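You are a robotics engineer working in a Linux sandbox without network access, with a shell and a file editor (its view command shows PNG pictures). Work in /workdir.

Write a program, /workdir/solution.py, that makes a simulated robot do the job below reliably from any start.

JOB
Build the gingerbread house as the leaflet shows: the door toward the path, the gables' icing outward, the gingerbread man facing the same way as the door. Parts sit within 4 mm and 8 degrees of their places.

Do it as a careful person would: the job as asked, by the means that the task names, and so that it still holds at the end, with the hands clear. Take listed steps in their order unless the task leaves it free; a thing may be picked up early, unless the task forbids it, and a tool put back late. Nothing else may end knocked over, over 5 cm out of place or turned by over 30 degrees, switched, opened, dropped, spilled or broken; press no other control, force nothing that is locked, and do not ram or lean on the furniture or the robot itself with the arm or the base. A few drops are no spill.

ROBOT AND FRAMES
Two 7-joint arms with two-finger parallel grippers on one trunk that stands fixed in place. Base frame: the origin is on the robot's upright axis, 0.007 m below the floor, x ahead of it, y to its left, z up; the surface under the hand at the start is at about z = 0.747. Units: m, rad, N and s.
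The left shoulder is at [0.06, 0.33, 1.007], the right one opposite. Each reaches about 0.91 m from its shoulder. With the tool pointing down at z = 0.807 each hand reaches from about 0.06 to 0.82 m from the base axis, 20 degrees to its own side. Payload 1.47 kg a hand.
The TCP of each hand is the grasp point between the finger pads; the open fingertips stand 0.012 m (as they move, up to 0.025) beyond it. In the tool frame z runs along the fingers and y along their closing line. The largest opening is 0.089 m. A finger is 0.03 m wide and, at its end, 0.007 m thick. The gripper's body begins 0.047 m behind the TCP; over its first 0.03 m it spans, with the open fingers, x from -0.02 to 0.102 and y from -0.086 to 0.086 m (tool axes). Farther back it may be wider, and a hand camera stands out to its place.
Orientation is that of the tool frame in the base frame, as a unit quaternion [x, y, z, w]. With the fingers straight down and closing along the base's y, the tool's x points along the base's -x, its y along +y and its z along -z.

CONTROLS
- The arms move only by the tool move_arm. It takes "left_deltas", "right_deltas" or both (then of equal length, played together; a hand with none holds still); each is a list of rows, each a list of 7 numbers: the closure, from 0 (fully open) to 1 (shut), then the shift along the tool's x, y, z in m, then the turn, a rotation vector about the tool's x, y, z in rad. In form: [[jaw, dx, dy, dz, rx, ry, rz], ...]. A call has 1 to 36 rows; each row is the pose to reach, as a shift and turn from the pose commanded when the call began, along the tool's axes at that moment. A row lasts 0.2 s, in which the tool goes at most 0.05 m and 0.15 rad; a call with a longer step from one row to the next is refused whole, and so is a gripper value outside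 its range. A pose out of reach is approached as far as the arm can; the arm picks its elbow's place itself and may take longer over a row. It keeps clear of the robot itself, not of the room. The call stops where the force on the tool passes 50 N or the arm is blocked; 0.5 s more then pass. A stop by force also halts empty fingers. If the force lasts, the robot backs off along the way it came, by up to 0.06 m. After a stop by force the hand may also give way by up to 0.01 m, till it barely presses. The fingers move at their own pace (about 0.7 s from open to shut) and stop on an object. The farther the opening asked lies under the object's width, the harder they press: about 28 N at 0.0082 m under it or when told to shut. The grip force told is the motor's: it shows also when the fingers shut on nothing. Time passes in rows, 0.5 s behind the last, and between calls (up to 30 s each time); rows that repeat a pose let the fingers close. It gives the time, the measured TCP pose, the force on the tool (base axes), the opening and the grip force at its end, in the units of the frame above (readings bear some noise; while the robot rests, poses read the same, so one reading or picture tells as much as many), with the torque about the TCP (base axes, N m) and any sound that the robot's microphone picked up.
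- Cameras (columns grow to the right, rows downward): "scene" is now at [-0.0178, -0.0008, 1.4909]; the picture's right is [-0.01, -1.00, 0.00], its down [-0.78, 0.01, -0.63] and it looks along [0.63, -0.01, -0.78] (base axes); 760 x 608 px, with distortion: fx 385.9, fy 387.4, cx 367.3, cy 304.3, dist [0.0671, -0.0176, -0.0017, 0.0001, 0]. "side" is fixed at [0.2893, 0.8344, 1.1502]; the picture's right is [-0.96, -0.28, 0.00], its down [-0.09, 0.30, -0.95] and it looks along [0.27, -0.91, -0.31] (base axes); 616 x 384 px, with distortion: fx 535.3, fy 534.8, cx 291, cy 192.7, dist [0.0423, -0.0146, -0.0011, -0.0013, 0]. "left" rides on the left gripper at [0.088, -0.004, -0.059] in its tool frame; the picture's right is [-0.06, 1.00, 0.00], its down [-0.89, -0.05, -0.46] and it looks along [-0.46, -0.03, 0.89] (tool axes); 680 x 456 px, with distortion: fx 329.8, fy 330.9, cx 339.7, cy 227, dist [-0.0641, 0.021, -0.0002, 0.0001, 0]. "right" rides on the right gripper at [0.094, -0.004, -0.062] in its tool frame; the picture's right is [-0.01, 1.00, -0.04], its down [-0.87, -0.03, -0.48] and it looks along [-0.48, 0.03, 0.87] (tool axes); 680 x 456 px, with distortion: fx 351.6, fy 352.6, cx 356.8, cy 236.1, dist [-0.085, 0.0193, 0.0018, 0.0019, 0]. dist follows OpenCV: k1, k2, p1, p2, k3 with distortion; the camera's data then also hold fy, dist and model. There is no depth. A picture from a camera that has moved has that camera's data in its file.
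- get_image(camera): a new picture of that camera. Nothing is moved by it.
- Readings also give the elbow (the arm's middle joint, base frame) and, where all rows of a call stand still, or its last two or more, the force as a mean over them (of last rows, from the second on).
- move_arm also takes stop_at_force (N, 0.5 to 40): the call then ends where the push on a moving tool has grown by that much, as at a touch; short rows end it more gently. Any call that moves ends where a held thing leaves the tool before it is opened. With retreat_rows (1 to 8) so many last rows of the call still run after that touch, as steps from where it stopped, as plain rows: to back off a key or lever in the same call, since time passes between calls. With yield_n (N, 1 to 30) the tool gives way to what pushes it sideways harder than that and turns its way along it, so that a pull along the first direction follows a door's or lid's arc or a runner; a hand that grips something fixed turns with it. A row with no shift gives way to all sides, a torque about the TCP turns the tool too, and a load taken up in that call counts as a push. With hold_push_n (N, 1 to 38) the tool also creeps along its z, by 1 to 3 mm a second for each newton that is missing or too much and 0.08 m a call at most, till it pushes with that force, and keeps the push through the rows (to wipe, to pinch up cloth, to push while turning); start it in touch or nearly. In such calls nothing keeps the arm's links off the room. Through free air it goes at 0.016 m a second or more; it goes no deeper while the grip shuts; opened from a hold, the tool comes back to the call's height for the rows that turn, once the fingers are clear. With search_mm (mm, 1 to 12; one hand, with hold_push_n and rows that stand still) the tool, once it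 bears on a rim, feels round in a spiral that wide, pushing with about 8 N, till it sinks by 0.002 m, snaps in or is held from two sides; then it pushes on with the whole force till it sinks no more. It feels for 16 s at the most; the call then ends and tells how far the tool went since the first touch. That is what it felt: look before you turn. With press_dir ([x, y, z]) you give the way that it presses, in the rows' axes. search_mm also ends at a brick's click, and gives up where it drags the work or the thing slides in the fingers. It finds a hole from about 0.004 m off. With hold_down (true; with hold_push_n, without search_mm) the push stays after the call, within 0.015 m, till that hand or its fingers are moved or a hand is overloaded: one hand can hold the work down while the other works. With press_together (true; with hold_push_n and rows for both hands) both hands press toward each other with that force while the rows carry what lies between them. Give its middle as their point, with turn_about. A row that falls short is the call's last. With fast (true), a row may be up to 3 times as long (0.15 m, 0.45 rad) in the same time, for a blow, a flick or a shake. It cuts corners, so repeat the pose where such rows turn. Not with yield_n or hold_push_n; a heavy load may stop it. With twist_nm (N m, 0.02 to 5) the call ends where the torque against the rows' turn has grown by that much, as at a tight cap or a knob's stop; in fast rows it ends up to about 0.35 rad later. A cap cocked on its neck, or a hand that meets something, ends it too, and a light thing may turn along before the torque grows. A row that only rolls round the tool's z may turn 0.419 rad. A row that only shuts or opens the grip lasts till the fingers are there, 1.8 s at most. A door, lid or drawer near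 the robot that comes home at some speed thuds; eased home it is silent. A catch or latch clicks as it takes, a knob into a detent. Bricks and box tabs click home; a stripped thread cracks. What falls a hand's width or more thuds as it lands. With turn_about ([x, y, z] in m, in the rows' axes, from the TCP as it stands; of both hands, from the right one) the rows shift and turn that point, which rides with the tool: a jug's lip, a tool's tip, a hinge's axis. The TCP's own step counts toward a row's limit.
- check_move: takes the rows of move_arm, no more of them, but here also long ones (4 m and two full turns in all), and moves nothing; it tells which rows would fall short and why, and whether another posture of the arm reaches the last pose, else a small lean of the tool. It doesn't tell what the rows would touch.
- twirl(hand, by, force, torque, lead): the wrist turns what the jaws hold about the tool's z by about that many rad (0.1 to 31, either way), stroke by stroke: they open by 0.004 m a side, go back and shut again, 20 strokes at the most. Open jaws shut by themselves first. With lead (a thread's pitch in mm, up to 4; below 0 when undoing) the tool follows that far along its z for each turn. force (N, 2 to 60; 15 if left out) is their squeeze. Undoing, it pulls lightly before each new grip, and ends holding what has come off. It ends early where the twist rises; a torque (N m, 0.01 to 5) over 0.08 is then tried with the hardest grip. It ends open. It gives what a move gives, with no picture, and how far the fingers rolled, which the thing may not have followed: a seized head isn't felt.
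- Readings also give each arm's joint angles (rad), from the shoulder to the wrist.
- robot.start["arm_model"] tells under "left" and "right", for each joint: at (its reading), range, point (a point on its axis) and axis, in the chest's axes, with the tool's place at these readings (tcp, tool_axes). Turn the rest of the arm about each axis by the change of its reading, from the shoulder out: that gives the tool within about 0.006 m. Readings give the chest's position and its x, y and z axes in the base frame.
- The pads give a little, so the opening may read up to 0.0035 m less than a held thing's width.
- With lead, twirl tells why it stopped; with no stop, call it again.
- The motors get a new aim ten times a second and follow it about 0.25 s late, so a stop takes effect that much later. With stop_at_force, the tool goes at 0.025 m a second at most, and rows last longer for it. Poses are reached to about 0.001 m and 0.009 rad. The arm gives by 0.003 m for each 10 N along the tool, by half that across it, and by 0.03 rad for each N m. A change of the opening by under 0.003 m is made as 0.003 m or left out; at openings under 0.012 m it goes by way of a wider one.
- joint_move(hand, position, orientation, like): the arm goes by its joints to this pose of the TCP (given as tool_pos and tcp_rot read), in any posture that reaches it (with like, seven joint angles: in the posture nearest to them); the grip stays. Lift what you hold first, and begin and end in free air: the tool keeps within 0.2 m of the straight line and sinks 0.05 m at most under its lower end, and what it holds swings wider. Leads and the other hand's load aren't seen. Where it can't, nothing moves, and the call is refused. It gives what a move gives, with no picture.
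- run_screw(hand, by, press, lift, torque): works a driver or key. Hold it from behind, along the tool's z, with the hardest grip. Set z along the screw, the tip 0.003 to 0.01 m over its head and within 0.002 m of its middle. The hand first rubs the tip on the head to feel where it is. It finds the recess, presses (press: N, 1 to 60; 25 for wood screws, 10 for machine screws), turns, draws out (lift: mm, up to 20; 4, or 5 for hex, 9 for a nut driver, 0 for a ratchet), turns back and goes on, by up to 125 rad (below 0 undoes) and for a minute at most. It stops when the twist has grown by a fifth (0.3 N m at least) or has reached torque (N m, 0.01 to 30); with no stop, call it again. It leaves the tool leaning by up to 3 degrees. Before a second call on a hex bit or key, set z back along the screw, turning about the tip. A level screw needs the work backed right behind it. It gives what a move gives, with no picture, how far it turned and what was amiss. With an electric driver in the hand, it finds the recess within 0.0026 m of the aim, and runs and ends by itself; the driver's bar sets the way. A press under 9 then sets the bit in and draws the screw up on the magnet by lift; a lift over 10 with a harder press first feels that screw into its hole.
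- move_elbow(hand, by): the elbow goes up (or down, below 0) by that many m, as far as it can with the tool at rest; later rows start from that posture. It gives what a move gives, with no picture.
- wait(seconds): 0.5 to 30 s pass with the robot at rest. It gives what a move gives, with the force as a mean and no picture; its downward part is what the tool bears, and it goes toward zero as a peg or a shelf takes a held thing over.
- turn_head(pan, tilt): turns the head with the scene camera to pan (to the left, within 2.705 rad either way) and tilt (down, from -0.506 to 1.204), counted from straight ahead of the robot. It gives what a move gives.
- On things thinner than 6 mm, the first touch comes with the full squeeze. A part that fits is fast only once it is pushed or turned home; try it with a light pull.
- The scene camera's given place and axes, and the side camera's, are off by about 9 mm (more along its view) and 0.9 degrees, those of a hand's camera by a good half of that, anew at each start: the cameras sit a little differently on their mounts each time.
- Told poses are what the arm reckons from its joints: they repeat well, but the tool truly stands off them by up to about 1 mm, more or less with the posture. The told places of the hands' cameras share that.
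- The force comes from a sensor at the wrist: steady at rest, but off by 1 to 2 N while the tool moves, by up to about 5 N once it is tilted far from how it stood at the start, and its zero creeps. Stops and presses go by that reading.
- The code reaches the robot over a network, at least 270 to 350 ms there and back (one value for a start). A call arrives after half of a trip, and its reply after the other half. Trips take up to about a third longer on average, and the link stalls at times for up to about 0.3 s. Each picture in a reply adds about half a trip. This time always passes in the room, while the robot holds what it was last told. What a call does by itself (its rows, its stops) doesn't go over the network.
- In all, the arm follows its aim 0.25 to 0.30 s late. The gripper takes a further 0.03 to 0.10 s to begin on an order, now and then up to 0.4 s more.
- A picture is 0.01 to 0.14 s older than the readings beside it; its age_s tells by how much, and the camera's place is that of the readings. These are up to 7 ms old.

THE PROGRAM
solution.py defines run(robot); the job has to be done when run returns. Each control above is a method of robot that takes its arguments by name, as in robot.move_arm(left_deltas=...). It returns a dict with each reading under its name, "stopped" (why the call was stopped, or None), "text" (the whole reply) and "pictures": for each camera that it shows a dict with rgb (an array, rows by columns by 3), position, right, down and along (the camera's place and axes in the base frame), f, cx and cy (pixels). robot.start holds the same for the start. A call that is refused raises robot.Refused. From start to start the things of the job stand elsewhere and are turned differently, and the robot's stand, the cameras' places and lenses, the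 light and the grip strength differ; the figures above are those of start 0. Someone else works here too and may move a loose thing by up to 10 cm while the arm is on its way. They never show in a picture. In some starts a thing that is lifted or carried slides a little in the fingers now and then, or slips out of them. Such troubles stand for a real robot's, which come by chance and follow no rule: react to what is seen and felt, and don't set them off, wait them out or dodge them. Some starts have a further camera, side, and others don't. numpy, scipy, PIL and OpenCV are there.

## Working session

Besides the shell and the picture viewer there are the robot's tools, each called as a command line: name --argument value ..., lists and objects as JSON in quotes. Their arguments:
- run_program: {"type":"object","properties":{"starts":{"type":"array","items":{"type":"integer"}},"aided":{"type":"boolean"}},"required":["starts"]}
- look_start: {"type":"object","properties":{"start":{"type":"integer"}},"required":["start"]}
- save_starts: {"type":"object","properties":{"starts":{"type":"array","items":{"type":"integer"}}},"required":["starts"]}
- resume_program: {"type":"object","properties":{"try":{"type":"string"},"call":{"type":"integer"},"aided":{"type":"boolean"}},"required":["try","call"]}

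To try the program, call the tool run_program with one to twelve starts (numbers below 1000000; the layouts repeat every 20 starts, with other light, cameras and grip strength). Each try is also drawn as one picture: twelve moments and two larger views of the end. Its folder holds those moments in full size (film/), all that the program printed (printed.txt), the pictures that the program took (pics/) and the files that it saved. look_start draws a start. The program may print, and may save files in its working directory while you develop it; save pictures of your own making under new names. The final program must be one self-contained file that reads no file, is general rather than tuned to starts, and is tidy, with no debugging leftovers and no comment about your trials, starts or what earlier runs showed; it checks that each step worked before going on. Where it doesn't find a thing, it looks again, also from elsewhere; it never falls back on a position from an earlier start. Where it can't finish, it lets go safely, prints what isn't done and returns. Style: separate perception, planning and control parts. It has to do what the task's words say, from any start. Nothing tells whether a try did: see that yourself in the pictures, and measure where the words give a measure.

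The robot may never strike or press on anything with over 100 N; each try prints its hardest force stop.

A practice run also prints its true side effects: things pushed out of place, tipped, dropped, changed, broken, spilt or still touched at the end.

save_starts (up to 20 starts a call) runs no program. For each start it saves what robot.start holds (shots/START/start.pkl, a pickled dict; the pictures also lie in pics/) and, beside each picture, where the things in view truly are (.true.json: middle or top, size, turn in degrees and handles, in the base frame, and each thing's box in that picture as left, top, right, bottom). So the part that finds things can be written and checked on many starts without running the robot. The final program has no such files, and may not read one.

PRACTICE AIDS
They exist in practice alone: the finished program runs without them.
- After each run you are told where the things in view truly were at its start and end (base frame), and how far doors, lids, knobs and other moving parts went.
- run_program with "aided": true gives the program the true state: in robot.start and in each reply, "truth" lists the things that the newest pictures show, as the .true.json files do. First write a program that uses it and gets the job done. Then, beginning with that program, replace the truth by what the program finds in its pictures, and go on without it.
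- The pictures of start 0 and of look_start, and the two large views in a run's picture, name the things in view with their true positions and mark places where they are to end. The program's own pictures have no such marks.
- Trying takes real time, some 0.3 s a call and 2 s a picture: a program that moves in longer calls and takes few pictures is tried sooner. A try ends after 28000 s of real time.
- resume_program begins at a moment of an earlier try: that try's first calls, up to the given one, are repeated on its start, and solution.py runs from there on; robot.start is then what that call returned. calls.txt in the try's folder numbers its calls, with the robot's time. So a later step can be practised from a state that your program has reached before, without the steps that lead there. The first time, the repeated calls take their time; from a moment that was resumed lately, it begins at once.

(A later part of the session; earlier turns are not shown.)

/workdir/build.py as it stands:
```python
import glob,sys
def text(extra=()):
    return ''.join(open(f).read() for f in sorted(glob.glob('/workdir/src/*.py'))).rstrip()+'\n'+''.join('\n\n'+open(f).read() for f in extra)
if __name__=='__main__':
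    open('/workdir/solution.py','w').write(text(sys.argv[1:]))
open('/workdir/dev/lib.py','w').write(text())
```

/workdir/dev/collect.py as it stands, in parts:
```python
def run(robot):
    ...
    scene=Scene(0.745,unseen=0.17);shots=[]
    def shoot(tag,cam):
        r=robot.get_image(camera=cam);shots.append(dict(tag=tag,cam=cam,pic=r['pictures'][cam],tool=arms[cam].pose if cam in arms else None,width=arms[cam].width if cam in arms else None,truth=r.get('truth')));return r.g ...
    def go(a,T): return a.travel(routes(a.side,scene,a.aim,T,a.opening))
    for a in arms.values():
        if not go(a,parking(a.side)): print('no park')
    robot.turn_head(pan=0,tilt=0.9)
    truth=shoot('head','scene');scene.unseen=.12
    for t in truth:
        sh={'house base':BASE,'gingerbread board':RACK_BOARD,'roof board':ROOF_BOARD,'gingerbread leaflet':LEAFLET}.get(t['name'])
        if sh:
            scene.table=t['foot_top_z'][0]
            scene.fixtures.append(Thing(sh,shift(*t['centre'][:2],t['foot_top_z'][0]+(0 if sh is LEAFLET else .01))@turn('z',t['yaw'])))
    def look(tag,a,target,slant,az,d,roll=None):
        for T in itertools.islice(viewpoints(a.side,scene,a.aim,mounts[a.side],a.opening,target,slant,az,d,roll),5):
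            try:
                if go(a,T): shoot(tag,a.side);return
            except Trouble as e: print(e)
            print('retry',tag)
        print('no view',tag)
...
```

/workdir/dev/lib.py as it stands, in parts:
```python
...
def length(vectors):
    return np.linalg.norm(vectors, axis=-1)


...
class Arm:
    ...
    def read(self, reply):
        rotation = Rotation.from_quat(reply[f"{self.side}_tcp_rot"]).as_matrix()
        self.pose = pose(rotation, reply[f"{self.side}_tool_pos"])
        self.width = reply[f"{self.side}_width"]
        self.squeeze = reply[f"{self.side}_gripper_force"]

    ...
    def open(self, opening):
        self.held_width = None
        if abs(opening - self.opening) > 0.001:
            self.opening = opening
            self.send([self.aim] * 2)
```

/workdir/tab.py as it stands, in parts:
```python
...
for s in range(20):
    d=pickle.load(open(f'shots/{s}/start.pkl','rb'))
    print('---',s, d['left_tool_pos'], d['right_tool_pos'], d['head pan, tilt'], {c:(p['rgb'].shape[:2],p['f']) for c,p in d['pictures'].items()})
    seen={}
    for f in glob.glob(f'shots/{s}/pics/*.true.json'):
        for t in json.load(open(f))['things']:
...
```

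View /workdir/runs/015_start2/film.png

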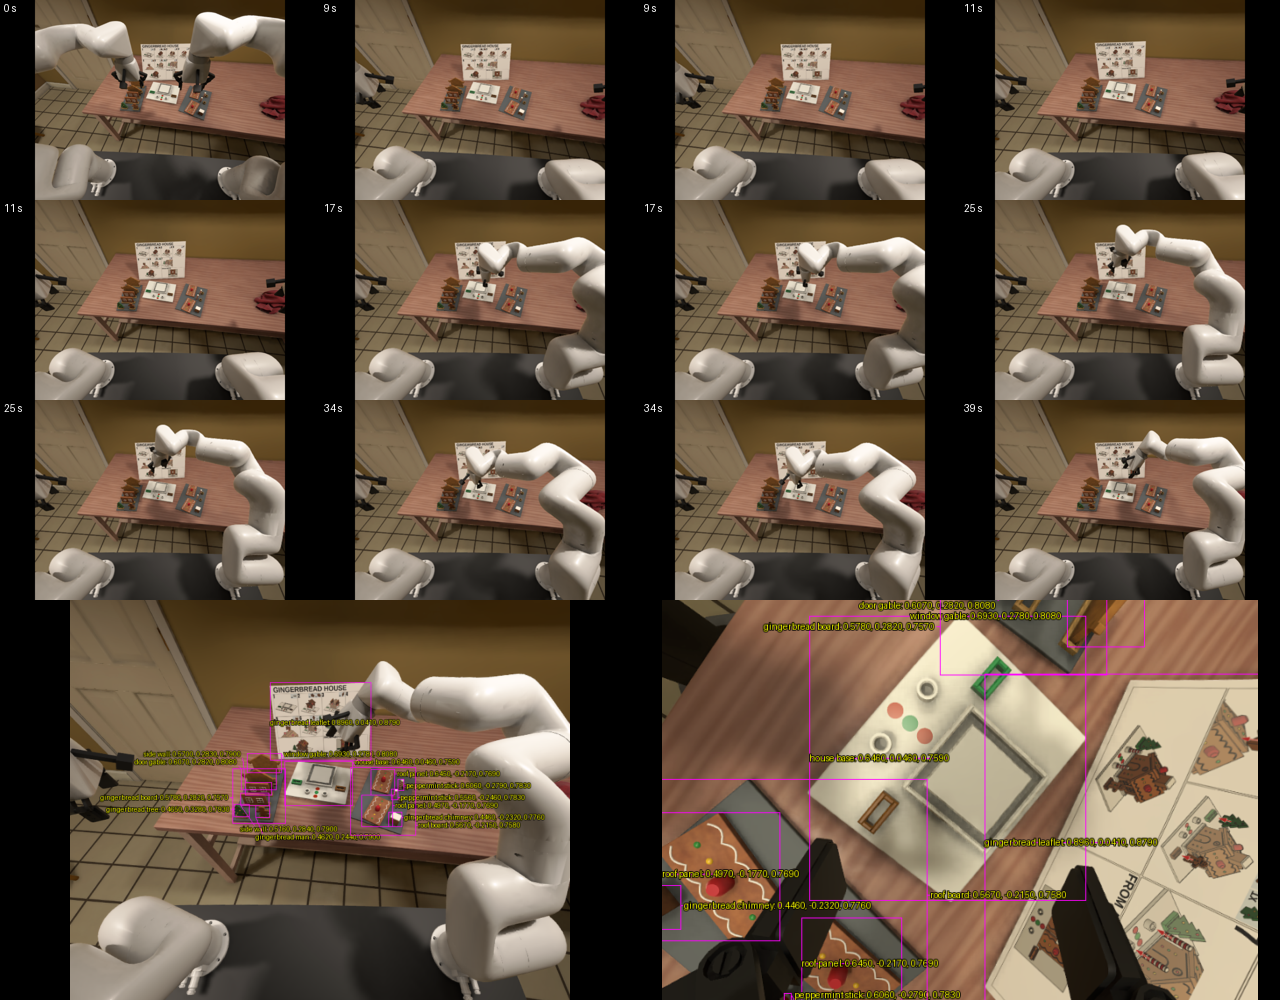

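```bash
cd /workdir; python3 - <<'E'
import json,glob,pickle,numpy as np,re
tab={}
for s in range(20):
    d=pickle.load(open(f'shots/{s}/start.pkl','rb'));seen={}
    for f in glob.glob(f'shots/{s}/pics/*.true.json'):
        for t in json.load(open(f))['things']: seen[t['name']]=t
    tab[s]={n:(t['centre'][:2],t['yaw'],t['foot_top_z'][0]) for n,t in seen.items() if n in('house base','gingerbread board','roof board','gingerbread leaflet')}
    if len(tab[s])<4: print(s,tab[s].keys())
c=open('dev/collect.py').read()
c=c.replace("""    for t in truth:
""","""    TAB=%r
    b=[t for t in truth+robot.start['truth'] if t['name']=='house base'][0]
    row=min(TAB.values(),key=lambda r:length(np.subtract(r['house base'][0],b['centre'][:2])))
    al={n:dict(name=n,centre=v[0],yaw=v[1],foot_top_z=[b['foot_top_z'][0]]) for n,v in row.items()}
    al.update({t['name']:t for t in truth+robot.start['truth']})
    for t in al.values():
"""%tab)
open('dev/collect.py','w').write(c)
E
python3 build.py dev/collect.py
```

```text
0 dict_keys(['house base', 'roof board', 'gingerbread board'])
2 dict_keys(['house base', 'gingerbread board', 'roof board'])
4 dict_keys(['house base', 'roof board', 'gingerbread board'])
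8 dict_keys(['house base', 'gingerbread board', 'roof board'])
10 dict_keys(['house base', 'gingerbread board', 'roof board'])
12 dict_keys(['house base', 'gingerbread board', 'roof board'])
13 dict_keys(['house base', 'roof board', 'gingerbread board'])
16 dict_keys(['house base', 'gingerbread board', 'roof board'])
18 dict_keys(['house base', 'gingerbread board', 'roof board'])
19 dict_keys(['house base', 'roof board', 'gingerbread board'])
```

run_program --starts '[2,0,4,7,10,12]' --aided true

```text
start 2: the program ran to its end; ended at 128 s after 88 calls; force stops 0; side effects: none; picture: runs/016_start2/film.png
truly, at the start (base frame, m): house base middle [0.646, 0.046, 0.759], turned -101.0 degrees; door gable middle [0.607, 0.282, 0.808], turned 81.0 degrees; window gable middle [0.693, 0.278, 0.808], turned 88.0 degrees; side wall middle [0.516, 0.284, 0.79], turned 88.0 degrees; roof panel middle [0.497, -0.177, 0.769], turned 60.0 degrees; side wall middle [0.57, 0.283, 0.79], turned 88.0 degrees; roof panel middle [0.645, -0.217, 0.769], turned 70.0 degrees; gingerbread chimney middle [0.446, -0.232, 0.776], turned 60.0 degrees; gingerbread tree middle [0.465, 0.328, 0.793], turned 88.0 degrees; gingerbread man middle [0.462, 0.244, 0.79], turned 88.0 degrees; peppermint stick middle [0.556, -0.246, 0.783], turned -109.0 degrees; peppermint stick middle [0.606, -0.279, 0.783], turned 56.0 degrees; gingerbread board middle [0.578, 0.282, 0.757], turned -92.0 degrees; roof board middle [0.567, -0.215, 0.758], turned -112.0 degrees
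truly, at the end (base frame, m): house base middle [0.646, 0.046, 0.759], turned -101.0 degrees; door gable middle [0.607, 0.282, 0.808], turned 81.0 degrees; window gable middle [0.693, 0.278, 0.808], turned 88.0 degrees; side wall middle [0.516, 0.284, 0.79], turned 88.0 degrees; roof panel middle [0.497, -0.177, 0.769], turned 60.0 degrees; side wall middle [0.57, 0.283, 0.79], turned 88.0 degrees; roof panel middle [0.645, -0.217, 0.769], turned 70.0 degrees; gingerbread chimney middle [0.446, -0.232, 0.776], turned 60.0 degrees; gingerbread tree middle [0.465, 0.328, 0.793], turned 88.0 degrees; gingerbread man middle [0.462, 0.244, 0.79], turned 88.0 degrees; peppermint stick middle [0.556, -0.246, 0.783], turned -109.0 degrees; peppermint stick middle [0.606, -0.279, 0.783], turned 56.0 degrees

start 0: the program ran to its end; ended at 59 s after 42 calls; force stops 0; side effects: none; picture: runs/016_start0/film.png
truly, at the start (base frame, m): house base middle [0.598, 0.034, 0.759], turned 108.0 degrees; door gable middle [0.681, 0.278, 0.809], turned 93.0 degrees; window gable middle [0.633, 0.284, 0.809], turned 94.0 degrees; side wall middle [0.521, 0.275, 0.79], turned -86.0 degrees; roof panel middle [0.466, -0.208, 0.77], turned -150.0 degrees; side wall middle [0.575, 0.279, 0.79], turned 94.0 degrees; roof panel middle [0.622, -0.209, 0.77], turned -101.0 degrees; gingerbread chimney middle [0.444, -0.325, 0.772], turned 85.0 degrees; gingerbread tree middle [0.471, 0.229, 0.793], turned -86.0 degrees; gingerbread man middle [0.465, 0.313, 0.79], turned -86.0 degrees; peppermint stick middle [0.55, -0.318, 0.784], turned 152.0 degrees; peppermint stick middle [0.611, -0.327, 0.784], turned -2.0 degrees; roof board middle [0.554, -0.238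, 0.759], turned -98.0 degrees; gingerbread board middle [0.583, 0.28, 0.757], turned -86.0 degrees
truly, at the end (base frame, m): house base middle [0.598, 0.034, 0.759], turned 108.0 degrees; door gable middle [0.681, 0.278, 0.809], turned 93.0 degrees; window gable middle [0.633, 0.284, 0.809], turned 94.0 degrees; side wall middle [0.521, 0.275, 0.79], turned -86.0 degrees; roof panel middle [0.466, -0.208, 0.77], turned -150.0 degrees; side wall middle [0.575, 0.279, 0.79], turned 94.0 degrees; roof panel middle [0.622, -0.209, 0.77], turned -101.0 degrees; gingerbread chimney middle [0.444, -0.325, 0.772], turned 85.0 degrees; gingerbread tree middle [0.471, 0.229, 0.793], turned -86.0 degrees; gingerbread man middle [0.465, 0.313, 0.79], turned -86.0 degrees; peppermint stick middle [0.55, -0.318, 0.784], turned 152.0 degrees; peppermint stick middle [0.611, -0.327, 0.784], turned -2.0 degrees; gingerbread board middle [0.583, 0.28, 0.757], turned -86.0 degrees
no park
retry base
retry base
retry base
retry base
retry base
no view base
retry base
retry base
retry base
retry base
retry base
no view base
retry base
retry base
retry base
retry base
retry base
no view base
retry base
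retry base
retry base
retry base
retry base
no view base
retry base
retry base
retry base
retry base
retry base
no view base
retry base
retry base
retry base
retry base
retry base
no view base
retry left
retry left
retry left
retry left
retry left
no view left
retry left
retry left
retry left
retry left
retry left
no view left
retry left
retry left
retry left
retry left
retry left
no view left
retry left
retry left
retry left
retry left
retry left
no view left
retry left
retry left
retry left
retry left
retry left
no view left
retry left
retry left
retry left
retry left
retry left
no view left
retry left
retry left
retry left
retry left
retry left
no view left
retry left
retry left
retry left
retry left
retry left
no view left

start 4: the program ran to its end; ended at 119 s after 88 calls; force stops 0; side effects: none; picture: runs/016_start4/film.png
truly, at the start (base frame, m): house base middle [0.626, -0.065, 0.759], turned -92.0 degrees; door gable middle [0.593, 0.198, 0.808], turned 76.0 degrees; window gable middle [0.656, 0.182, 0.808], turned 77.0 degrees; side wall middle [0.484, 0.224, 0.79], turned 76.0 degrees; roof panel middle [0.469, -0.283, 0.769], turned -93.0 degrees; side wall middle [0.537, 0.211, 0.79], turned 75.0 degrees; roof panel middle [0.617, -0.286, 0.769], turned 83.0 degrees; gingerbread chimney middle [0.43, -0.452, 0.76], turned -162.0 degrees; gingerbread tree middle [0.423, 0.196, 0.793], turned 76.0 degrees; gingerbread man middle [0.443, 0.278, 0.79], turned 76.0 degrees; peppermint stick middle [0.525, -0.392, 0.783], turned 140.0 degrees; peppermint stick middle [0.616, -0.37, 0.783], turned 82.0 degrees; roof board middle [0.553, -0.323, 0.758], turned -93.0 degrees; gingerbread board middle [0.545, 0.209, 0.757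], turned -104.0 degrees
truly, at the end (base frame, m): house base middle [0.626, -0.065, 0.759], turned -92.0 degrees; door gable middle [0.593, 0.198, 0.808], turned 76.0 degrees; window gable middle [0.656, 0.182, 0.808], turned 77.0 degrees; side wall middle [0.484, 0.224, 0.79], turned 76.0 degrees; roof panel middle [0.469, -0.283, 0.769], turned -93.0 degrees; side wall middle [0.537, 0.211, 0.79], turned 75.0 degrees; roof panel middle [0.617, -0.286, 0.769], turned 83.0 degrees; gingerbread chimney middle [0.43, -0.452, 0.76], turned -162.0 degrees; gingerbread tree middle [0.423, 0.196, 0.793], turned 76.0 degrees; gingerbread man middle [0.443, 0.278, 0.79], turned 76.0 degrees; peppermint stick middle [0.525, -0.392, 0.783], turned 140.0 degrees; peppermint stick middle [0.616, -0.37, 0.783], turned 82.0 degrees; roof board middle [0.553, -0.323, 0.758], turned -93.0 degrees

start 7: the program ran to its end; ended at 119 s after 88 calls; force stops 0; side effects: none; picture: runs/016_start7/film.png
truly, at the start (base frame, m): house base middle [0.541, -0.064, 0.758], turned -100.0 degrees; door gable middle [0.492, 0.188, 0.808], turned 78.0 degrees; window gable middle [0.576, 0.181, 0.808], turned 82.0 degrees; side wall middle [0.4, 0.205, 0.789], turned 82.0 degrees; roof panel middle [0.423, -0.292, 0.769], turned -77.0 degrees; side wall middle [0.454, 0.197, 0.789], turned -99.0 degrees; roof panel middle [0.58, -0.411, 0.769], turned -143.0 degrees; gingerbread chimney middle [0.35, -0.433, 0.776], turned -43.0 degrees; gingerbread tree middle [0.342, 0.17, 0.792], turned 82.0 degrees; gingerbread man middle [0.353, 0.254, 0.789], turned 82.0 degrees; peppermint stick middle [0.411, -0.421, 0.783], turned 130.0 degrees; peppermint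 stick middle [0.498, -0.46, 0.783], turned -25.0 degrees; gingerbread board middle [0.462, 0.196, 0.756], turned -98.0 degrees; roof board middle [0.45, -0.371, 0.758], turned -102.0 degrees; gingerbread leaflet middle [0.802, -0.139, 0.879], turned -86.0 degrees
truly, at the end (base frame, m): house base middle [0.541, -0.064, 0.758], turned -100.0 degrees; door gable middle [0.492, 0.188, 0.808], turned 78.0 degrees; window gable middle [0.576, 0.181, 0.808], turned 82.0 degrees; side wall middle [0.4, 0.205, 0.789], turned 82.0 degrees; roof panel middle [0.423, -0.292, 0.769], turned -77.0 degrees; side wall middle [0.454, 0.197, 0.789], turned -99.0 degrees; roof panel middle [0.58, -0.411, 0.769], turned -143.0 degrees; gingerbread chimney middle [0.35, -0.433, 0.776], turned -43.0 degrees; gingerbread tree middle [0.342, 0.17, 0.792], turned 82.0 degrees; gingerbread man middle [0.353, 0.254, 0.789], turned 82.0 degrees; peppermint stick middle [0.411, -0.421, 0.783], turned 130.0 degrees; peppermint stick middle [0.498, -0.46, 0.783], turned -25.0 degrees; roof board middle [0.45, -0.371, 0.758], turned -102.0 degrees

start 10: the program ran to its end; ended at 59 s after 42 calls; force stops 0; side effects: none; picture: runs/016_start10/film.png
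truly, at the start (base frame, m): house base middle [0.647, -0.023, 0.757], turned -76.0 degrees; door gable middle [0.582, 0.233, 0.806], turned 101.0 degrees; window gable middle [0.646, 0.245, 0.806], turned 101.0 degrees; side wall middle [0.472, 0.212, 0.788], turned 101.0 degrees; roof panel middle [0.548, -0.27, 0.767], turned 54.0 degrees; side wall middle [0.526, 0.222, 0.788], turned 101.0 degrees; roof panel middle [0.689, -0.249, 0.767], turned 108.0 degrees; gingerbread chimney middle [0.574, -0.412, 0.774], turned 57.0 degrees; gingerbread tree middle [0.413, 0.243, 0.791], turned 101.0 degrees; gingerbread man middle [0.428, 0.161, 0.788], turned 99.0 degrees; peppermint stick middle [0.63, -0.391, 0.781], turned 173.0 degrees; peppermint stick middle [0.693, -0.359, 0.781], turned 48.0 degrees; gingerbread board middle [0.533, 0.223, 0.755], turned -79.0 degrees; roof board middle [0.627, -0.31, 0.756], turned -72.0 degrees
truly, at the end (base frame, m): house base middle [0.647, -0.023, 0.757], turned -76.0 degrees; door gable middle [0.582, 0.233, 0.806], turned 101.0 degrees; window gable middle [0.646, 0.245, 0.806], turned 101.0 degrees; side wall middle [0.472, 0.212, 0.788], turned 101.0 degrees; roof panel middle [0.548, -0.27, 0.767], turned 54.0 degrees; side wall middle [0.526, 0.222, 0.788], turned 101.0 degrees; roof panel middle [0.689, -0.249, 0.767], turned 108.0 degrees; gingerbread chimney middle [0.574, -0.412, 0.774], turned 57.0 degrees; gingerbread tree middle [0.413, 0.243, 0.791], turned 101.0 degrees; gingerbread man middle [0.428, 0.161, 0.788], turned 99.0 degrees; peppermint stick middle [0.63, -0.391, 0.781], turned 173.0 degrees; peppermint stick middle [0.693, -0.359, 0.781], turned 48.0 degrees; gingerbread board middle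 [0.533, 0.223, 0.755], turned -79.0 degrees
no park
retry base
retry base
retry base
retry base
retry base
no view base
retry base
retry base
retry base
retry base
retry base
no view base
retry base
retry base
retry base
retry base
retry base
no view base
retry base
retry base
retry base
retry base
retry base
no view base
retry base
retry base
retry base
retry base
retry base
no view base
retry base
retry base
retry base
retry base
retry base
no view base
retry left
retry left
retry left
retry left
retry left
no view left
retry left
retry left
retry left
retry left
retry left
no view left
retry left
retry left
retry left
retry left
retry left
no view left
retry left
retry left
retry left
retry left
retry left
no view left
retry left
retry left
retry left
retry left
retry left
no view left
retry left
retry left
retry left
retry left
retry left
no view left
retry left
retry left
retry left
retry left
retry left
no view left
retry left
retry left
retry left
retry left
retry left
no view left

start 12: the program ran to its end; ended at 62 s after 42 calls; force stops 0; side effects: none; picture: runs/016_start12/film.png
truly, at the start (base frame, m): house base middle [0.498, 0.056, 0.744], turned -110.0 degrees; door gable middle [0.47, 0.32, 0.794], turned 97.0 degrees; window gable middle [0.534, 0.328, 0.794], turned 98.0 degrees; side wall middle [0.358, 0.307, 0.775], turned -84.0 degrees; roof panel middle [0.415, -0.154, 0.755], turned 72.0 degrees; side wall middle [0.412, 0.313, 0.775], turned 97.0 degrees; roof panel middle [0.626, -0.261, 0.754], turned 27.0 degrees; gingerbread chimney middle [0.392, -0.261, 0.762], turned -23.0 degrees; gingerbread tree middle [0.311, 0.259, 0.778], turned 97.0 degrees; gingerbread man middle [0.301, 0.342, 0.775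], turned -80.0 degrees; peppermint stick middle [0.449, -0.263, 0.769], turned -9.0 degrees; peppermint stick middle [0.526, -0.273, 0.769], turned 174.0 degrees; gingerbread board middle [0.42, 0.314, 0.742], turned -83.0 degrees; roof board middle [0.477, -0.213, 0.744], turned -97.0 degrees
truly, at the end (base frame, m): house base middle [0.498, 0.056, 0.744], turned -110.0 degrees; door gable middle [0.47, 0.32, 0.794], turned 97.0 degrees; window gable middle [0.534, 0.328, 0.794], turned 98.0 degrees; side wall middle [0.358, 0.307, 0.775], turned -84.0 degrees; roof panel middle [0.415, -0.154, 0.755], turned 72.0 degrees; side wall middle [0.412, 0.313, 0.775], turned 97.0 degrees; roof panel middle [0.626, -0.261, 0.754], turned 27.0 degrees; gingerbread chimney middle [0.392, -0.261, 0.762], turned -23.0 degrees; gingerbread tree middle [0.311, 0.259, 0.778], turned 97.0 degrees; gingerbread man middle [0.301, 0.342, 0.775], turned -80.0 degrees; peppermint stick middle [0.449, -0.263, 0.769], turned -9.0 degrees; peppermint stick middle [0.526, -0.273, 0.769], turned 174.0 degrees; gingerbread board middle [0.42, 0.314, 0.742], turned -83.0 degrees
no park
retry base
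retry base
retry base
retry base
retry base
no view base
retry base
retry base
retry base
retry base
retry base
no view base
retry base
retry base
retry base
retry base
retry base
no view base
retry base
retry base
retry base
retry base
retry base
no view base
retry base
retry base
retry base
retry base
retry base
no view base
retry base
retry base
retry base
retry base
retry base
no view base
retry left
retry left
retry left
retry left
retry left
no view left
retry left
retry left
retry left
retry left
retry left
no view left
retry left
retry left
retry left
retry left
retry left
no view left
retry left
retry left
retry left
retry left
retry left
no view left
retry left
retry left
retry left
retry left
retry left
no view left
retry left
retry left
retry left
retry left
retry left
no view left
retry left
retry left
retry left
retry left
retry left
no view left
retry left
retry left
retry left
retry left
retry left
no view left
```

```bash
cd /workdir && ls && cat src/00_geometry.py src/10_models.py
```

```text
build.py
dev
pics
runs
shots
solution.py
src
start0
tab.py
"""Builds the gingerbread house as its leaflet shows.

Models describe the things and the gripper. Perception fits those models to the edges in the
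pictures. Planning picks viewpoints, grips and paths. Control moves the arms. The job ties them
together and checks each step. Poses are 4 x 4 matrices; lengths are in m, named angles in degrees.
"""
import itertools
from dataclasses import dataclass, field

import cv2
import numpy as np
from scipy import ndimage
from scipy.spatial.transform import Rotation

# ======================================================================================
# Geometry
# ======================================================================================

IDENTITY = np.eye(4)
UP = np.array([0.0, 0.0, 1.0])


def pose(rotation=np.eye(3), position=(0, 0, 0)):
    matrix = np.eye(4)
    matrix[:3, :3], matrix[:3, 3] = rotation, position
    return matrix


def shift(x=0.0, y=0.0, z=0.0):
    return pose(position=(x, y, z))


def turn(axis, degrees):
    return pose(Rotation.from_euler(axis, degrees, degrees=True).as_matrix())


def screw(step):
    """The pose given by a shift and a rotation vector."""
    return pose(Rotation.from_rotvec(step[3:]).as_matrix(), step[:3])


def about(point, motion):
    """The motion with its turn centred on the point."""
    return pose(position=point) @ motion @ pose(position=-np.asarray(point))


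def inverse(matrix):
    return pose(matrix[:3, :3].T, -matrix[:3, :3].T @ matrix[:3, 3])


def carried(matrix, points):
    return np.asarray(points) @ matrix[:3, :3].T + matrix[:3, 3]


def length(vectors):
    return np.linalg.norm(vectors, axis=-1)


def unit(vectors):
    return vectors / np.maximum(length(vectors), 1e-12)[..., None]


def dot(a, b):
    return (a * b).sum(-1)


def angle_between(a, b):
    """The angle, in degrees, of the turn from one pose to another."""
    return np.degrees(np.arccos(np.clip(((a[:3, :3] * b[:3, :3]).sum() - 1) / 2, -1, 1)))


def heading(degrees):
    return np.array([np.cos(np.radians(degrees)), np.sin(np.radians(degrees)), 0.0])


def bearing(vector):
    return np.degrees(np.arctan2(vector[1], vector[0]))


def rectangle(half_x, half_y, x=0.0, y=0.0):
    return np.array([(-1, -1), (1, -1), (1, 1), (-1, 1)]) * (half_x, half_y) + (x, y)


def arc(radius, x=0.0, y=0.0, first=0.0, last=342.0, count=20):
    angles = np.radians(np.linspace(first, last, count))
    return radius * np.c_[np.cos(angles), np.sin(angles)] + (x, y)


def mirrored(right_half):
    """A counterclockwise outline from its right half, listed from the bottom up."""
    right = [tuple(corner) for corner in right_half]
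    return np.array(right + [(-x, y) for x, y in right[::-1] if x > 1e-6])


def beads(start, end, spacing):
    """Evenly spaced points along a line."""
    count = max(1, int(round(length(end - start) / spacing)))
    return start + (np.arange(count)[:, None] + 0.5) / count * (end - start)


def trapezoids(outline):
    """Cuts a polygon into trapezoids with level tops and bottoms."""
    levels = np.unique(outline[:, 1].round(5))
    sides = list(zip(outline, np.roll(outline, -1, 0)))
    for low, high in zip(levels, levels[1:]):
        middle = (low + high) / 2
        cuts = [[a[0] + (b[0] - a[0]) * (y - a[1]) / (b[1] - a[1]) for y in (low, high)]
                for a, b in sides if (a[1] - middle) * (b[1] - middle) < 0]
        cuts.sort(key=sum)
        for left, right in zip(cuts[::2], cuts[1::2]):
            yield np.array([(left[0], low), (right[0], low), (right[1], high), (left[1], high)])


# ======================================================================================
# Models
# ======================================================================================

SPACING = 0.004
THICKNESS = 0.008
UPRIGHT = turn("x", 90)  # lays a plate's drawing into its x-z plane, the iced face toward -y
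PITCH = 35.0
RIDGE_Y, RIDGE_Z = 0.031, 0.105
SLAB, BOARD = 0.010, 0.009


@dataclass
class Pinch:
    """A way to hold a part: the pads close along the frame's y onto the patch (x, z)."""
    frame: np.ndarray
    width: float
    patch: np.ndarray
    area: float
    play: float = 0.008
    angles: tuple = tuple(range(0, 360, 15))
    offsets: tuple = (0.0,)
    penalty: float = 0.0


class Shape:
    """A rigid thing with its origin under its middle."""

    def __init__(self, name):
        self.name = name
        self.edges = np.zeros((0, 4, 3))  # point, direction, and the normals of the two faces
        self.solids = np.zeros((0, 6, 4))  # convex pieces, as planes
        self.skin = np.zeros((0, 3))
        self.icing = np.zeros((0, 3, 3))  # point, direction, normal
        self.paint = {}  # colour -> points and normals
        self.same = [IDENTITY]  # turns that change nothing
        self.alike = [IDENTITY]  # turns that change only the decoration
        self.rests = [((0, 0, -1), 0)]  # sides it can rest on, and the regrips from there to upright
        self.pinches = []

    def line(self, start, end, normal, other):
        points = beads(start, end, SPACING)
        rest = np.broadcast_to([unit(end - start), normal, other], (len(points), 3, 3))
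        self.edges = np.concatenate([self.edges, np.concatenate([points[:, None], rest], 1)])

    def loop(self, outline, level, frame=IDENTITY, facing=1, walls=1):
        """The edges round a level face; walls is 1 round a block, -1 round a hole, 0 round a print."""
        corners = carried(frame, np.c_[outline, np.full(len(outline), level)])
        axis = frame[:3, 2]
        for start, end in zip(corners, np.roll(corners, -1, 0)):
            wall = walls * np.cross(unit(end - start), axis) if walls else facing * axis
            self.line(start, end, facing * axis, wall)

    def prism(self, outline, low, high, frame=IDENTITY, colour=None, edges=True):
        lower, upper = (carried(frame, np.c_[outline, np.full(len(outline), h)]) for h in (low, high))
        axis = frame[:3, 2]
        sides = np.cross(unit(np.roll(lower, -1, 0) - lower), axis)
        if edges:
            self.loop(outline, low, frame, -1)
            self.loop(outline, high, frame)
            for k in range(len(outline)):
                self.line(lower[k], upper[k], sides[k - 1], sides[k])
        for piece in trapezoids(outline):
            corners = carried(frame, np.c_[piece, np.full(4, low)])
            normals = np.cross(unit(np.roll(corners, -1, 0) - corners), axis)
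            normals[0], normals[2] = -frame[:3, 1], frame[:3, 1]
            planes = np.r_[np.c_[normals, dot(normals, corners)],
                           [[*-axis, -axis @ lower[0]], [*axis, axis @ upper[0]]]]
            self.solids = np.concatenate([self.solids, planes[None]])
        inside = filling(outline)
        faces = [(carried(frame, np.c_[inside, np.full(len(inside), h)]), s * axis)
                 for h, s in ((low, -1), (high, 1))]
        rim = [lower, upper]
        for k in range(len(outline)):
            foot = beads(lower[k], lower[(k + 1) % len(outline)], SPACING)
            wall = foot[:, None] + beads(low * axis, high * axis, SPACING) - low * axis
            faces.append((wall.reshape(-1, 3), sides[k]))
            rim += [foot, foot + (high - low) * axis]
        self.skin = np.concatenate([self.skin, *rim, *(points for points, _ in faces)])
        for points, normal in faces if colour else ():
            self.coat(colour, points, normal)

    def coat(self, colour, points, normal):
        patch = np.stack([points, np.broadcast_to(normal, points.shape)], 1)
        self.paint[colour] = np.concatenate([self.paint.get(colour, np.zeros((0, 2, 3))), patch])

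    def pipe(self, drawing, level, frame):
        """A line of white icing."""
        corners = carried(frame, np.c_[drawing, np.full(len(drawing), level)])
        for start, end in zip(corners, corners[1:]):
            points = beads(start, end, 0.003)
            rest = np.broadcast_to([unit(end - start), frame[:3, 2]], (len(points), 2, 3))
            self.icing = np.concatenate([self.icing, np.concatenate([points[:, None], rest], 1)])

    @property
    def middle(self):
        return (self.skin.min(0) + self.skin.max(0)) / 2

    @property
    def radius(self):
        return length(self.skin - self.middle).max()


def filling(outline, spacing=SPACING):
    """Points spread over the inside of a polygon."""
    low, high = outline.min(0), outline.max(0)
    axes = [beads(low[k:k + 1], high[k:k + 1], spacing)[:, 0] for k in (0, 1)]
    contour = (outline * 1000).astype(np.float32)
    return np.array([p for p in itertools.product(*axes)
                     if cv2.pointPolygonTest(contour, (p[0] * 1000, p[1] * 1000), True) > 0.4])


def plate(name, outline, colour="baked"):
    shape = Shape(name)
    shape.prism(outline, -THICKNESS / 2, THICKNESS / 2, UPRIGHT, colour)
    shape.pinches.append(Pinch(IDENTITY, THICKNESS, filling(outline, 0.002), 5e-4,
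                               offsets=(0, -0.008, 0.008, -0.018, 0.018)))
    return shape


def edge_pinch(frame, width, low, high, **options):
    """Holding a plate by two of its edges, which run from low to high along the frame's z."""
    patch = filling(rectangle(THICKNESS / 2, (high - low) / 2, 0, (high + low) / 2), 0.002)
    return Pinch(frame, width, patch, 1.0e-4, penalty=0.5, **options)


FACE = THICKNESS / 2 + 0.0005
FLAT = [((0, 1, 0), 1), ((0, -1, 0), 1)]


def gable(name):
    shape = plate(name, mirrored([(0.0505, 0), (0.0505, 0.056), (0.0593, 0.050), (0.070, 0.0645),
                                  (0.0642, 0.0683), (0.0595, 0.0633), (0, RIDGE_Z)]))
    shape.pipe(np.array([(-0.047, 0.064), (0, 0.0975), (0.047, 0.064)]), FACE, UPRIGHT)
    if name == "door gable":
        shape.pipe(arc(0.0083, 0, 0.077, 0, 360, 15), FACE, UPRIGHT)
        shape.pipe(np.r_[[(0.014, 0.02)], arc(0.014, 0, 0.042, 0, 180, 10), [(-0.014, 0.02)]], FACE, UPRIGHT)
    else:
        shape.pipe(arc(0.019, 0, 0.054, 0, 360, 31), FACE, UPRIGHT)
        shape.pipe(np.array([(-0.017, 0.054), (0.017, 0.054)]), FACE, UPRIGHT)
        shape.pipe(np.array([(0, 0.037), (0, 0.071)]), FACE, UPRIGHT)
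    shape.alike = [IDENTITY, turn("z", 180)]
    shape.rests += [((s * 0.957, 0, -0.289), 1) for s in (-1, 1)] + [(side, 2) for side, _ in FLAT]
    for flip in shape.alike:  # too wide for the jaws, but for the wedge of foot and slope
        frame = flip @ shift(0.0505, 0, 0) @ turn("y", PITCH / 2) @ shift(-0.043, 0, 0.0283) @ turn("x", 90) \
            @ turn("y", 90)
        shape.pinches.append(edge_pinch(frame, 0.078, 0.0, 0.03, play=0.0055, angles=(90, 270), offsets=(0,)))
    return shape


def side_wall():
    shape = plate("side wall", rectangle(0.044, 0.034, 0, 0.034))
    for frame, x in itertools.product((UPRIGHT, turn("z", 180) @ UPRIGHT), (-0.0205, 0.0205)):
        for bar in (-1, 0, 1):
            shape.pipe(np.array([(x + bar * 0.0115, 0.024), (x + bar * 0.0115, 0.051)]), FACE, frame)
            shape.pipe(np.array([(x - 0.0115, 0.0375 + bar * 0.0135), (x + 0.0115, 0.0375 + bar * 0.0135)]),
                       FACE, frame)
    shape.same = [IDENTITY, turn("z", 180)]
    shape.alike = [IDENTITY, about((0, 0, 0.034), turn("x", 180))]
    shape.rests += [((1, 0, 0), 1), ((0, 1, 0), 2), ((0, 0, 1), 2)]
    shape.pinches.append(edge_pinch(shift(z=0.034) @ turn("x", 90) @ turn("y", 90), 0.068, -0.044, 0.044,
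                                    offsets=(0, -0.012, 0.012)))
    return shape


def man():
    half = [(0.015, 0), (0.0145, 0.010), (0.0105, 0.035), (0.021, 0.036), (0.024, 0.041), (0.021, 0.046),
            (0.008, 0.048), *arc(0.0105, 0, 0.0575, -45, 90, 8)]
    shape = plate("gingerbread man", mirrored(half))
    shape.pipe(arc(0.007, 0, 0.058, 215, 325, 6), FACE, UPRIGHT)
    for side in (-1, 1):
        shape.pipe(np.array([(side * 0.018, 0.036), (side * 0.018, 0.044)]), FACE, UPRIGHT)
        shape.pipe(np.array([(side * 0.0035, 0.0605), (side * 0.0045, 0.0605)]), FACE, UPRIGHT)
    shape.alike = [IDENTITY, turn("z", 180)]
    shape.rests += FLAT
    shape.pinches.append(edge_pinch(turn("z", 90), 0.047, 0.037, 0.045))
    return shape


def tree():
    shape = plate("tree", mirrored([(0.0145, 0), (0.0145, 0.018), (0.027, 0.018), (0.013, 0.037), (0.020, 0.037),
                                    (0.008, 0.055), (0.013, 0.055), (0, 0.074)]), "green")
    shape.same = [IDENTITY, turn("z", 180)]
    shape.rests += FLAT[:1]
    shape.pinches.append(edge_pinch(turn("z", 90), 0.039, 0.035, 0.039))
    return shape


def roof_panel():
    shape = Shape("roof panel")
    shape.prism(rectangle(0.0355, 0.062), 0, THICKNESS, colour="baked")
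    shape.prism(arc(0.0095), THICKNESS, 0.023, colour="red")
    shape.prism(arc(0.0062), 0.026, 0.027, colour="red")
    shape.same = [IDENTITY, turn("z", 180)]
    shape.rests += [((0, 1, 0), 1), ((1, 0, 0), 1), ((0, 0, 1), 2), ((0.545, 0, 0.838), 2), ((0, 0.322, 0.947), 2)]
    gumdrop = filling(rectangle(0.003, 0.007, 0, 0.016), 0.002)
    shape.pinches = [Pinch(turn("z", yaw), 0.019, gumdrop, 7e-5, offsets=(0, -0.005, 0.005, -0.01, 0.01),
                           penalty=0.1 * bool(yaw % 90)) for yaw in range(0, 180, 30)]
    shape.pinches.append(edge_pinch(shift(z=THICKNESS / 2) @ turn("z", 90) @ turn("y", 90), 0.071, -0.062, 0.062,
                                    offsets=(0, -0.015, 0.015)))
    return shape


def chimney():
    shape = Shape("chimney")
    side = np.array([(-0.016, 0), (0, 0.0112), (0.016, 0), (0.016, 0.037), (-0.016, 0.037)])
    shape.prism(side, -0.013, 0.013, UPRIGHT, "baked")
    shape.prism(rectangle(0.0165, 0.0135), 0.037, 0.041, colour="white")
    shape.same = [IDENTITY, turn("z", 180)]
    shape.rests += [((1, 0, 0), 1), ((0, 1, 0), 1), ((0, 0, 1), 2)]
    shape.pinches = [Pinch(turn("z", yaw), width, filling(rectangle(half, 0.0145, 0, 0.0265), 0.002), 4e-4,
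                           play=0.01, offsets=(0, -0.005, 0.005))
                     for yaw, width, half in ((0, 0.0265, 0.016), (90, 0.0325, 0.013))]
    return shape


def stick():
    shape = Shape("peppermint stick")
    shape.prism(arc(0.006), 0, 0.055)
    for band in range(11):
        for point in arc(0.006):
            shape.coat(("white", "red")[band % 2], np.array([[*point, 0.0025 + 0.005 * band]]), unit(np.r_[point, 0]))
    for level in np.arange(1, 11) * 0.005:
        ring = np.c_[arc(0.006, count=10, last=324), np.full(10, level)]
        for start, end in zip(ring, np.roll(ring, -1, 0)):
            outward = np.cross(unit(end - start), UP)
            shape.line(start, end, outward, outward)
    flips = (IDENTITY, about((0, 0, 0.0275), turn("y", 180)))
    shape.same = [flip @ turn("z", yaw) for flip in flips for yaw in range(0, 360, 15)]
    shape.rests += [((1, 0, 0), 1)]
    shape.pinches = [Pinch(IDENTITY, 0.012, filling(rectangle(0.002, 0.0275, 0, 0.0275), 0.002), 8e-5,
                           angles=tuple(range(90, 181, 15)), offsets=(0, -0.006, 0.006, -0.012, 0.012))]
    return shape


def house_base():
    shape = Shape("house base")
    shape.prism(rectangle(0.125, 0.100), -SLAB, 0, colour="white", edges=False)
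    shape.loop(rectangle(0.1237, 0.0988), 0, walls=0)
    shape.prism(rectangle(0.056, 0.058, 0, RIDGE_Y), 0, 0.0106, edges=False)
    shape.loop(rectangle(0.0413, 0.0433, 0, RIDGE_Y), 0.0106)
    shape.loop(rectangle(0.0522, 0.0542, 0, RIDGE_Y), 0.0125, walls=-1)
    for y, colour in ((-0.044, "red"), (-0.064, "green"), (-0.084, "red")):
        shape.loop(arc(0.0085, 0, y), 0, walls=0)
        shape.coat(colour, np.c_[arc(0.004, 0, y), np.zeros(20)], UP)
    for side, colour in ((-1, "green"), (1, "baked")):
        shape.prism(rectangle(0.0208, 0.0106, side * 0.092, -0.030), 0, 0.010, colour=colour)
        shape.prism(arc(0.0104, side * 0.036, -0.072), 0, 0.0128)
        shape.loop(arc(0.0064, side * 0.036, -0.072), 0.0128, walls=-1)
    return shape


def rack_board():
    shape = Shape("rack board")
    shape.prism(rectangle(0.075, 0.135), -BOARD, 0, colour="grey")
    for half, x, y in ((0.0215, -0.043, -0.118), (0.0215, 0.043, -0.118), (0.0515, 0, -0.063), (0.0515, 0, -0.011),
                       (0.058, 0, 0.047), (0.058, 0, 0.112)):
        shape.prism(rectangle(half, 0.0106, x, y), 0, 0.011)
    shape.alike = [IDENTITY, turn("z", 180)]
    return shape


def roof_board():
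    shape = Shape("roof board")
    shape.prism(rectangle(0.095, 0.145), -BOARD, 0, colour="grey")
    for y in (0.0, 0.075):
        shape.prism(arc(0.0115, -0.063, y), 0, 0.014)
    shape.alike = [IDENTITY, turn("z", 180)]
    return shape


def leaflet():
    shape = Shape("leaflet")
    shape.prism(rectangle(0.21, 0.14, 0, 0.14), -0.003, 0, shift(y=-0.0965) @ turn("x", 71), "white")
    return shape


def fingertip(opening):
    """How far the fingertips stand beyond the TCP: the fingers swing on links."""
    return np.sqrt(0.055 ** 2 - (opening / 2 - 0.009) ** 2) - 0.0302


def gripper_boxes(opening):
    """The gripper and wrist as boxes (low corner, high corner) in the tool frame; the fingers come first."""
    gap, tip = opening / 2, fingertip(opening)
    boxes = []
    for inner, outer, back, front in ((0, 0.007, 0.020, 0), (0, 0.013, 0.038, 0.020), (0.001, 0.025, 0.050, 0.038),
                                      (0.001, 0.036, 0.070, 0.050)):
        boxes += [((-0.015, gap + inner, tip - back), (0.015, gap + outer, tip - front)),
                  ((-0.015, -gap - outer, tip - back), (0.015, -gap - inner, tip - front))]
    wide = max(0.062, gap + 0.042)
    boxes += [((-0.022, -wide, -0.10), (0.022, wide, -0.047)), ((0, -0.028, -0.11), (0.110, 0.028, -0.047)),
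              ((-0.045, -0.055, -0.29), (0.045, 0.055, -0.09))]
    return np.array(boxes)


BASE, RACK_BOARD, ROOF_BOARD, LEAFLET = house_base(), rack_board(), roof_board(), leaflet()
DOOR_GABLE, WINDOW_GABLE, SIDE_WALL = gable("door gable"), gable("window gable"), side_wall()
ROOF_PANEL, CHIMNEY, MAN, TREE, STICK = roof_panel(), chimney(), man(), tree(), stick()


def roof_place(yaw):
    return shift(0, RIDGE_Y, RIDGE_Z) @ turn("z", yaw) @ turn("y", PITCH) @ shift(x=0.0363)


# The leaflet's steps, with the places in the frame of the base, whose path runs toward -y.
STEPS = [
    (DOOR_GABLE, shift(0, RIDGE_Y - 0.049)),
    (WINDOW_GABLE, shift(0, RIDGE_Y + 0.049) @ turn("z", 180)),
    (SIDE_WALL, shift(0.047, RIDGE_Y) @ turn("z", 90)),
    (SIDE_WALL, shift(-0.047, RIDGE_Y) @ turn("z", 90)),
    (ROOF_PANEL, roof_place(180)),
    (ROOF_PANEL, roof_place(0)),
    (CHIMNEY, shift(0, RIDGE_Y, 0.1036)),
    (MAN, shift(0.092, -0.030)),
    (TREE, shift(-0.092, -0.030)),
    (STICK, shift(-0.036, -0.072)),
    (STICK, shift(0.036, -0.072)),
]
```

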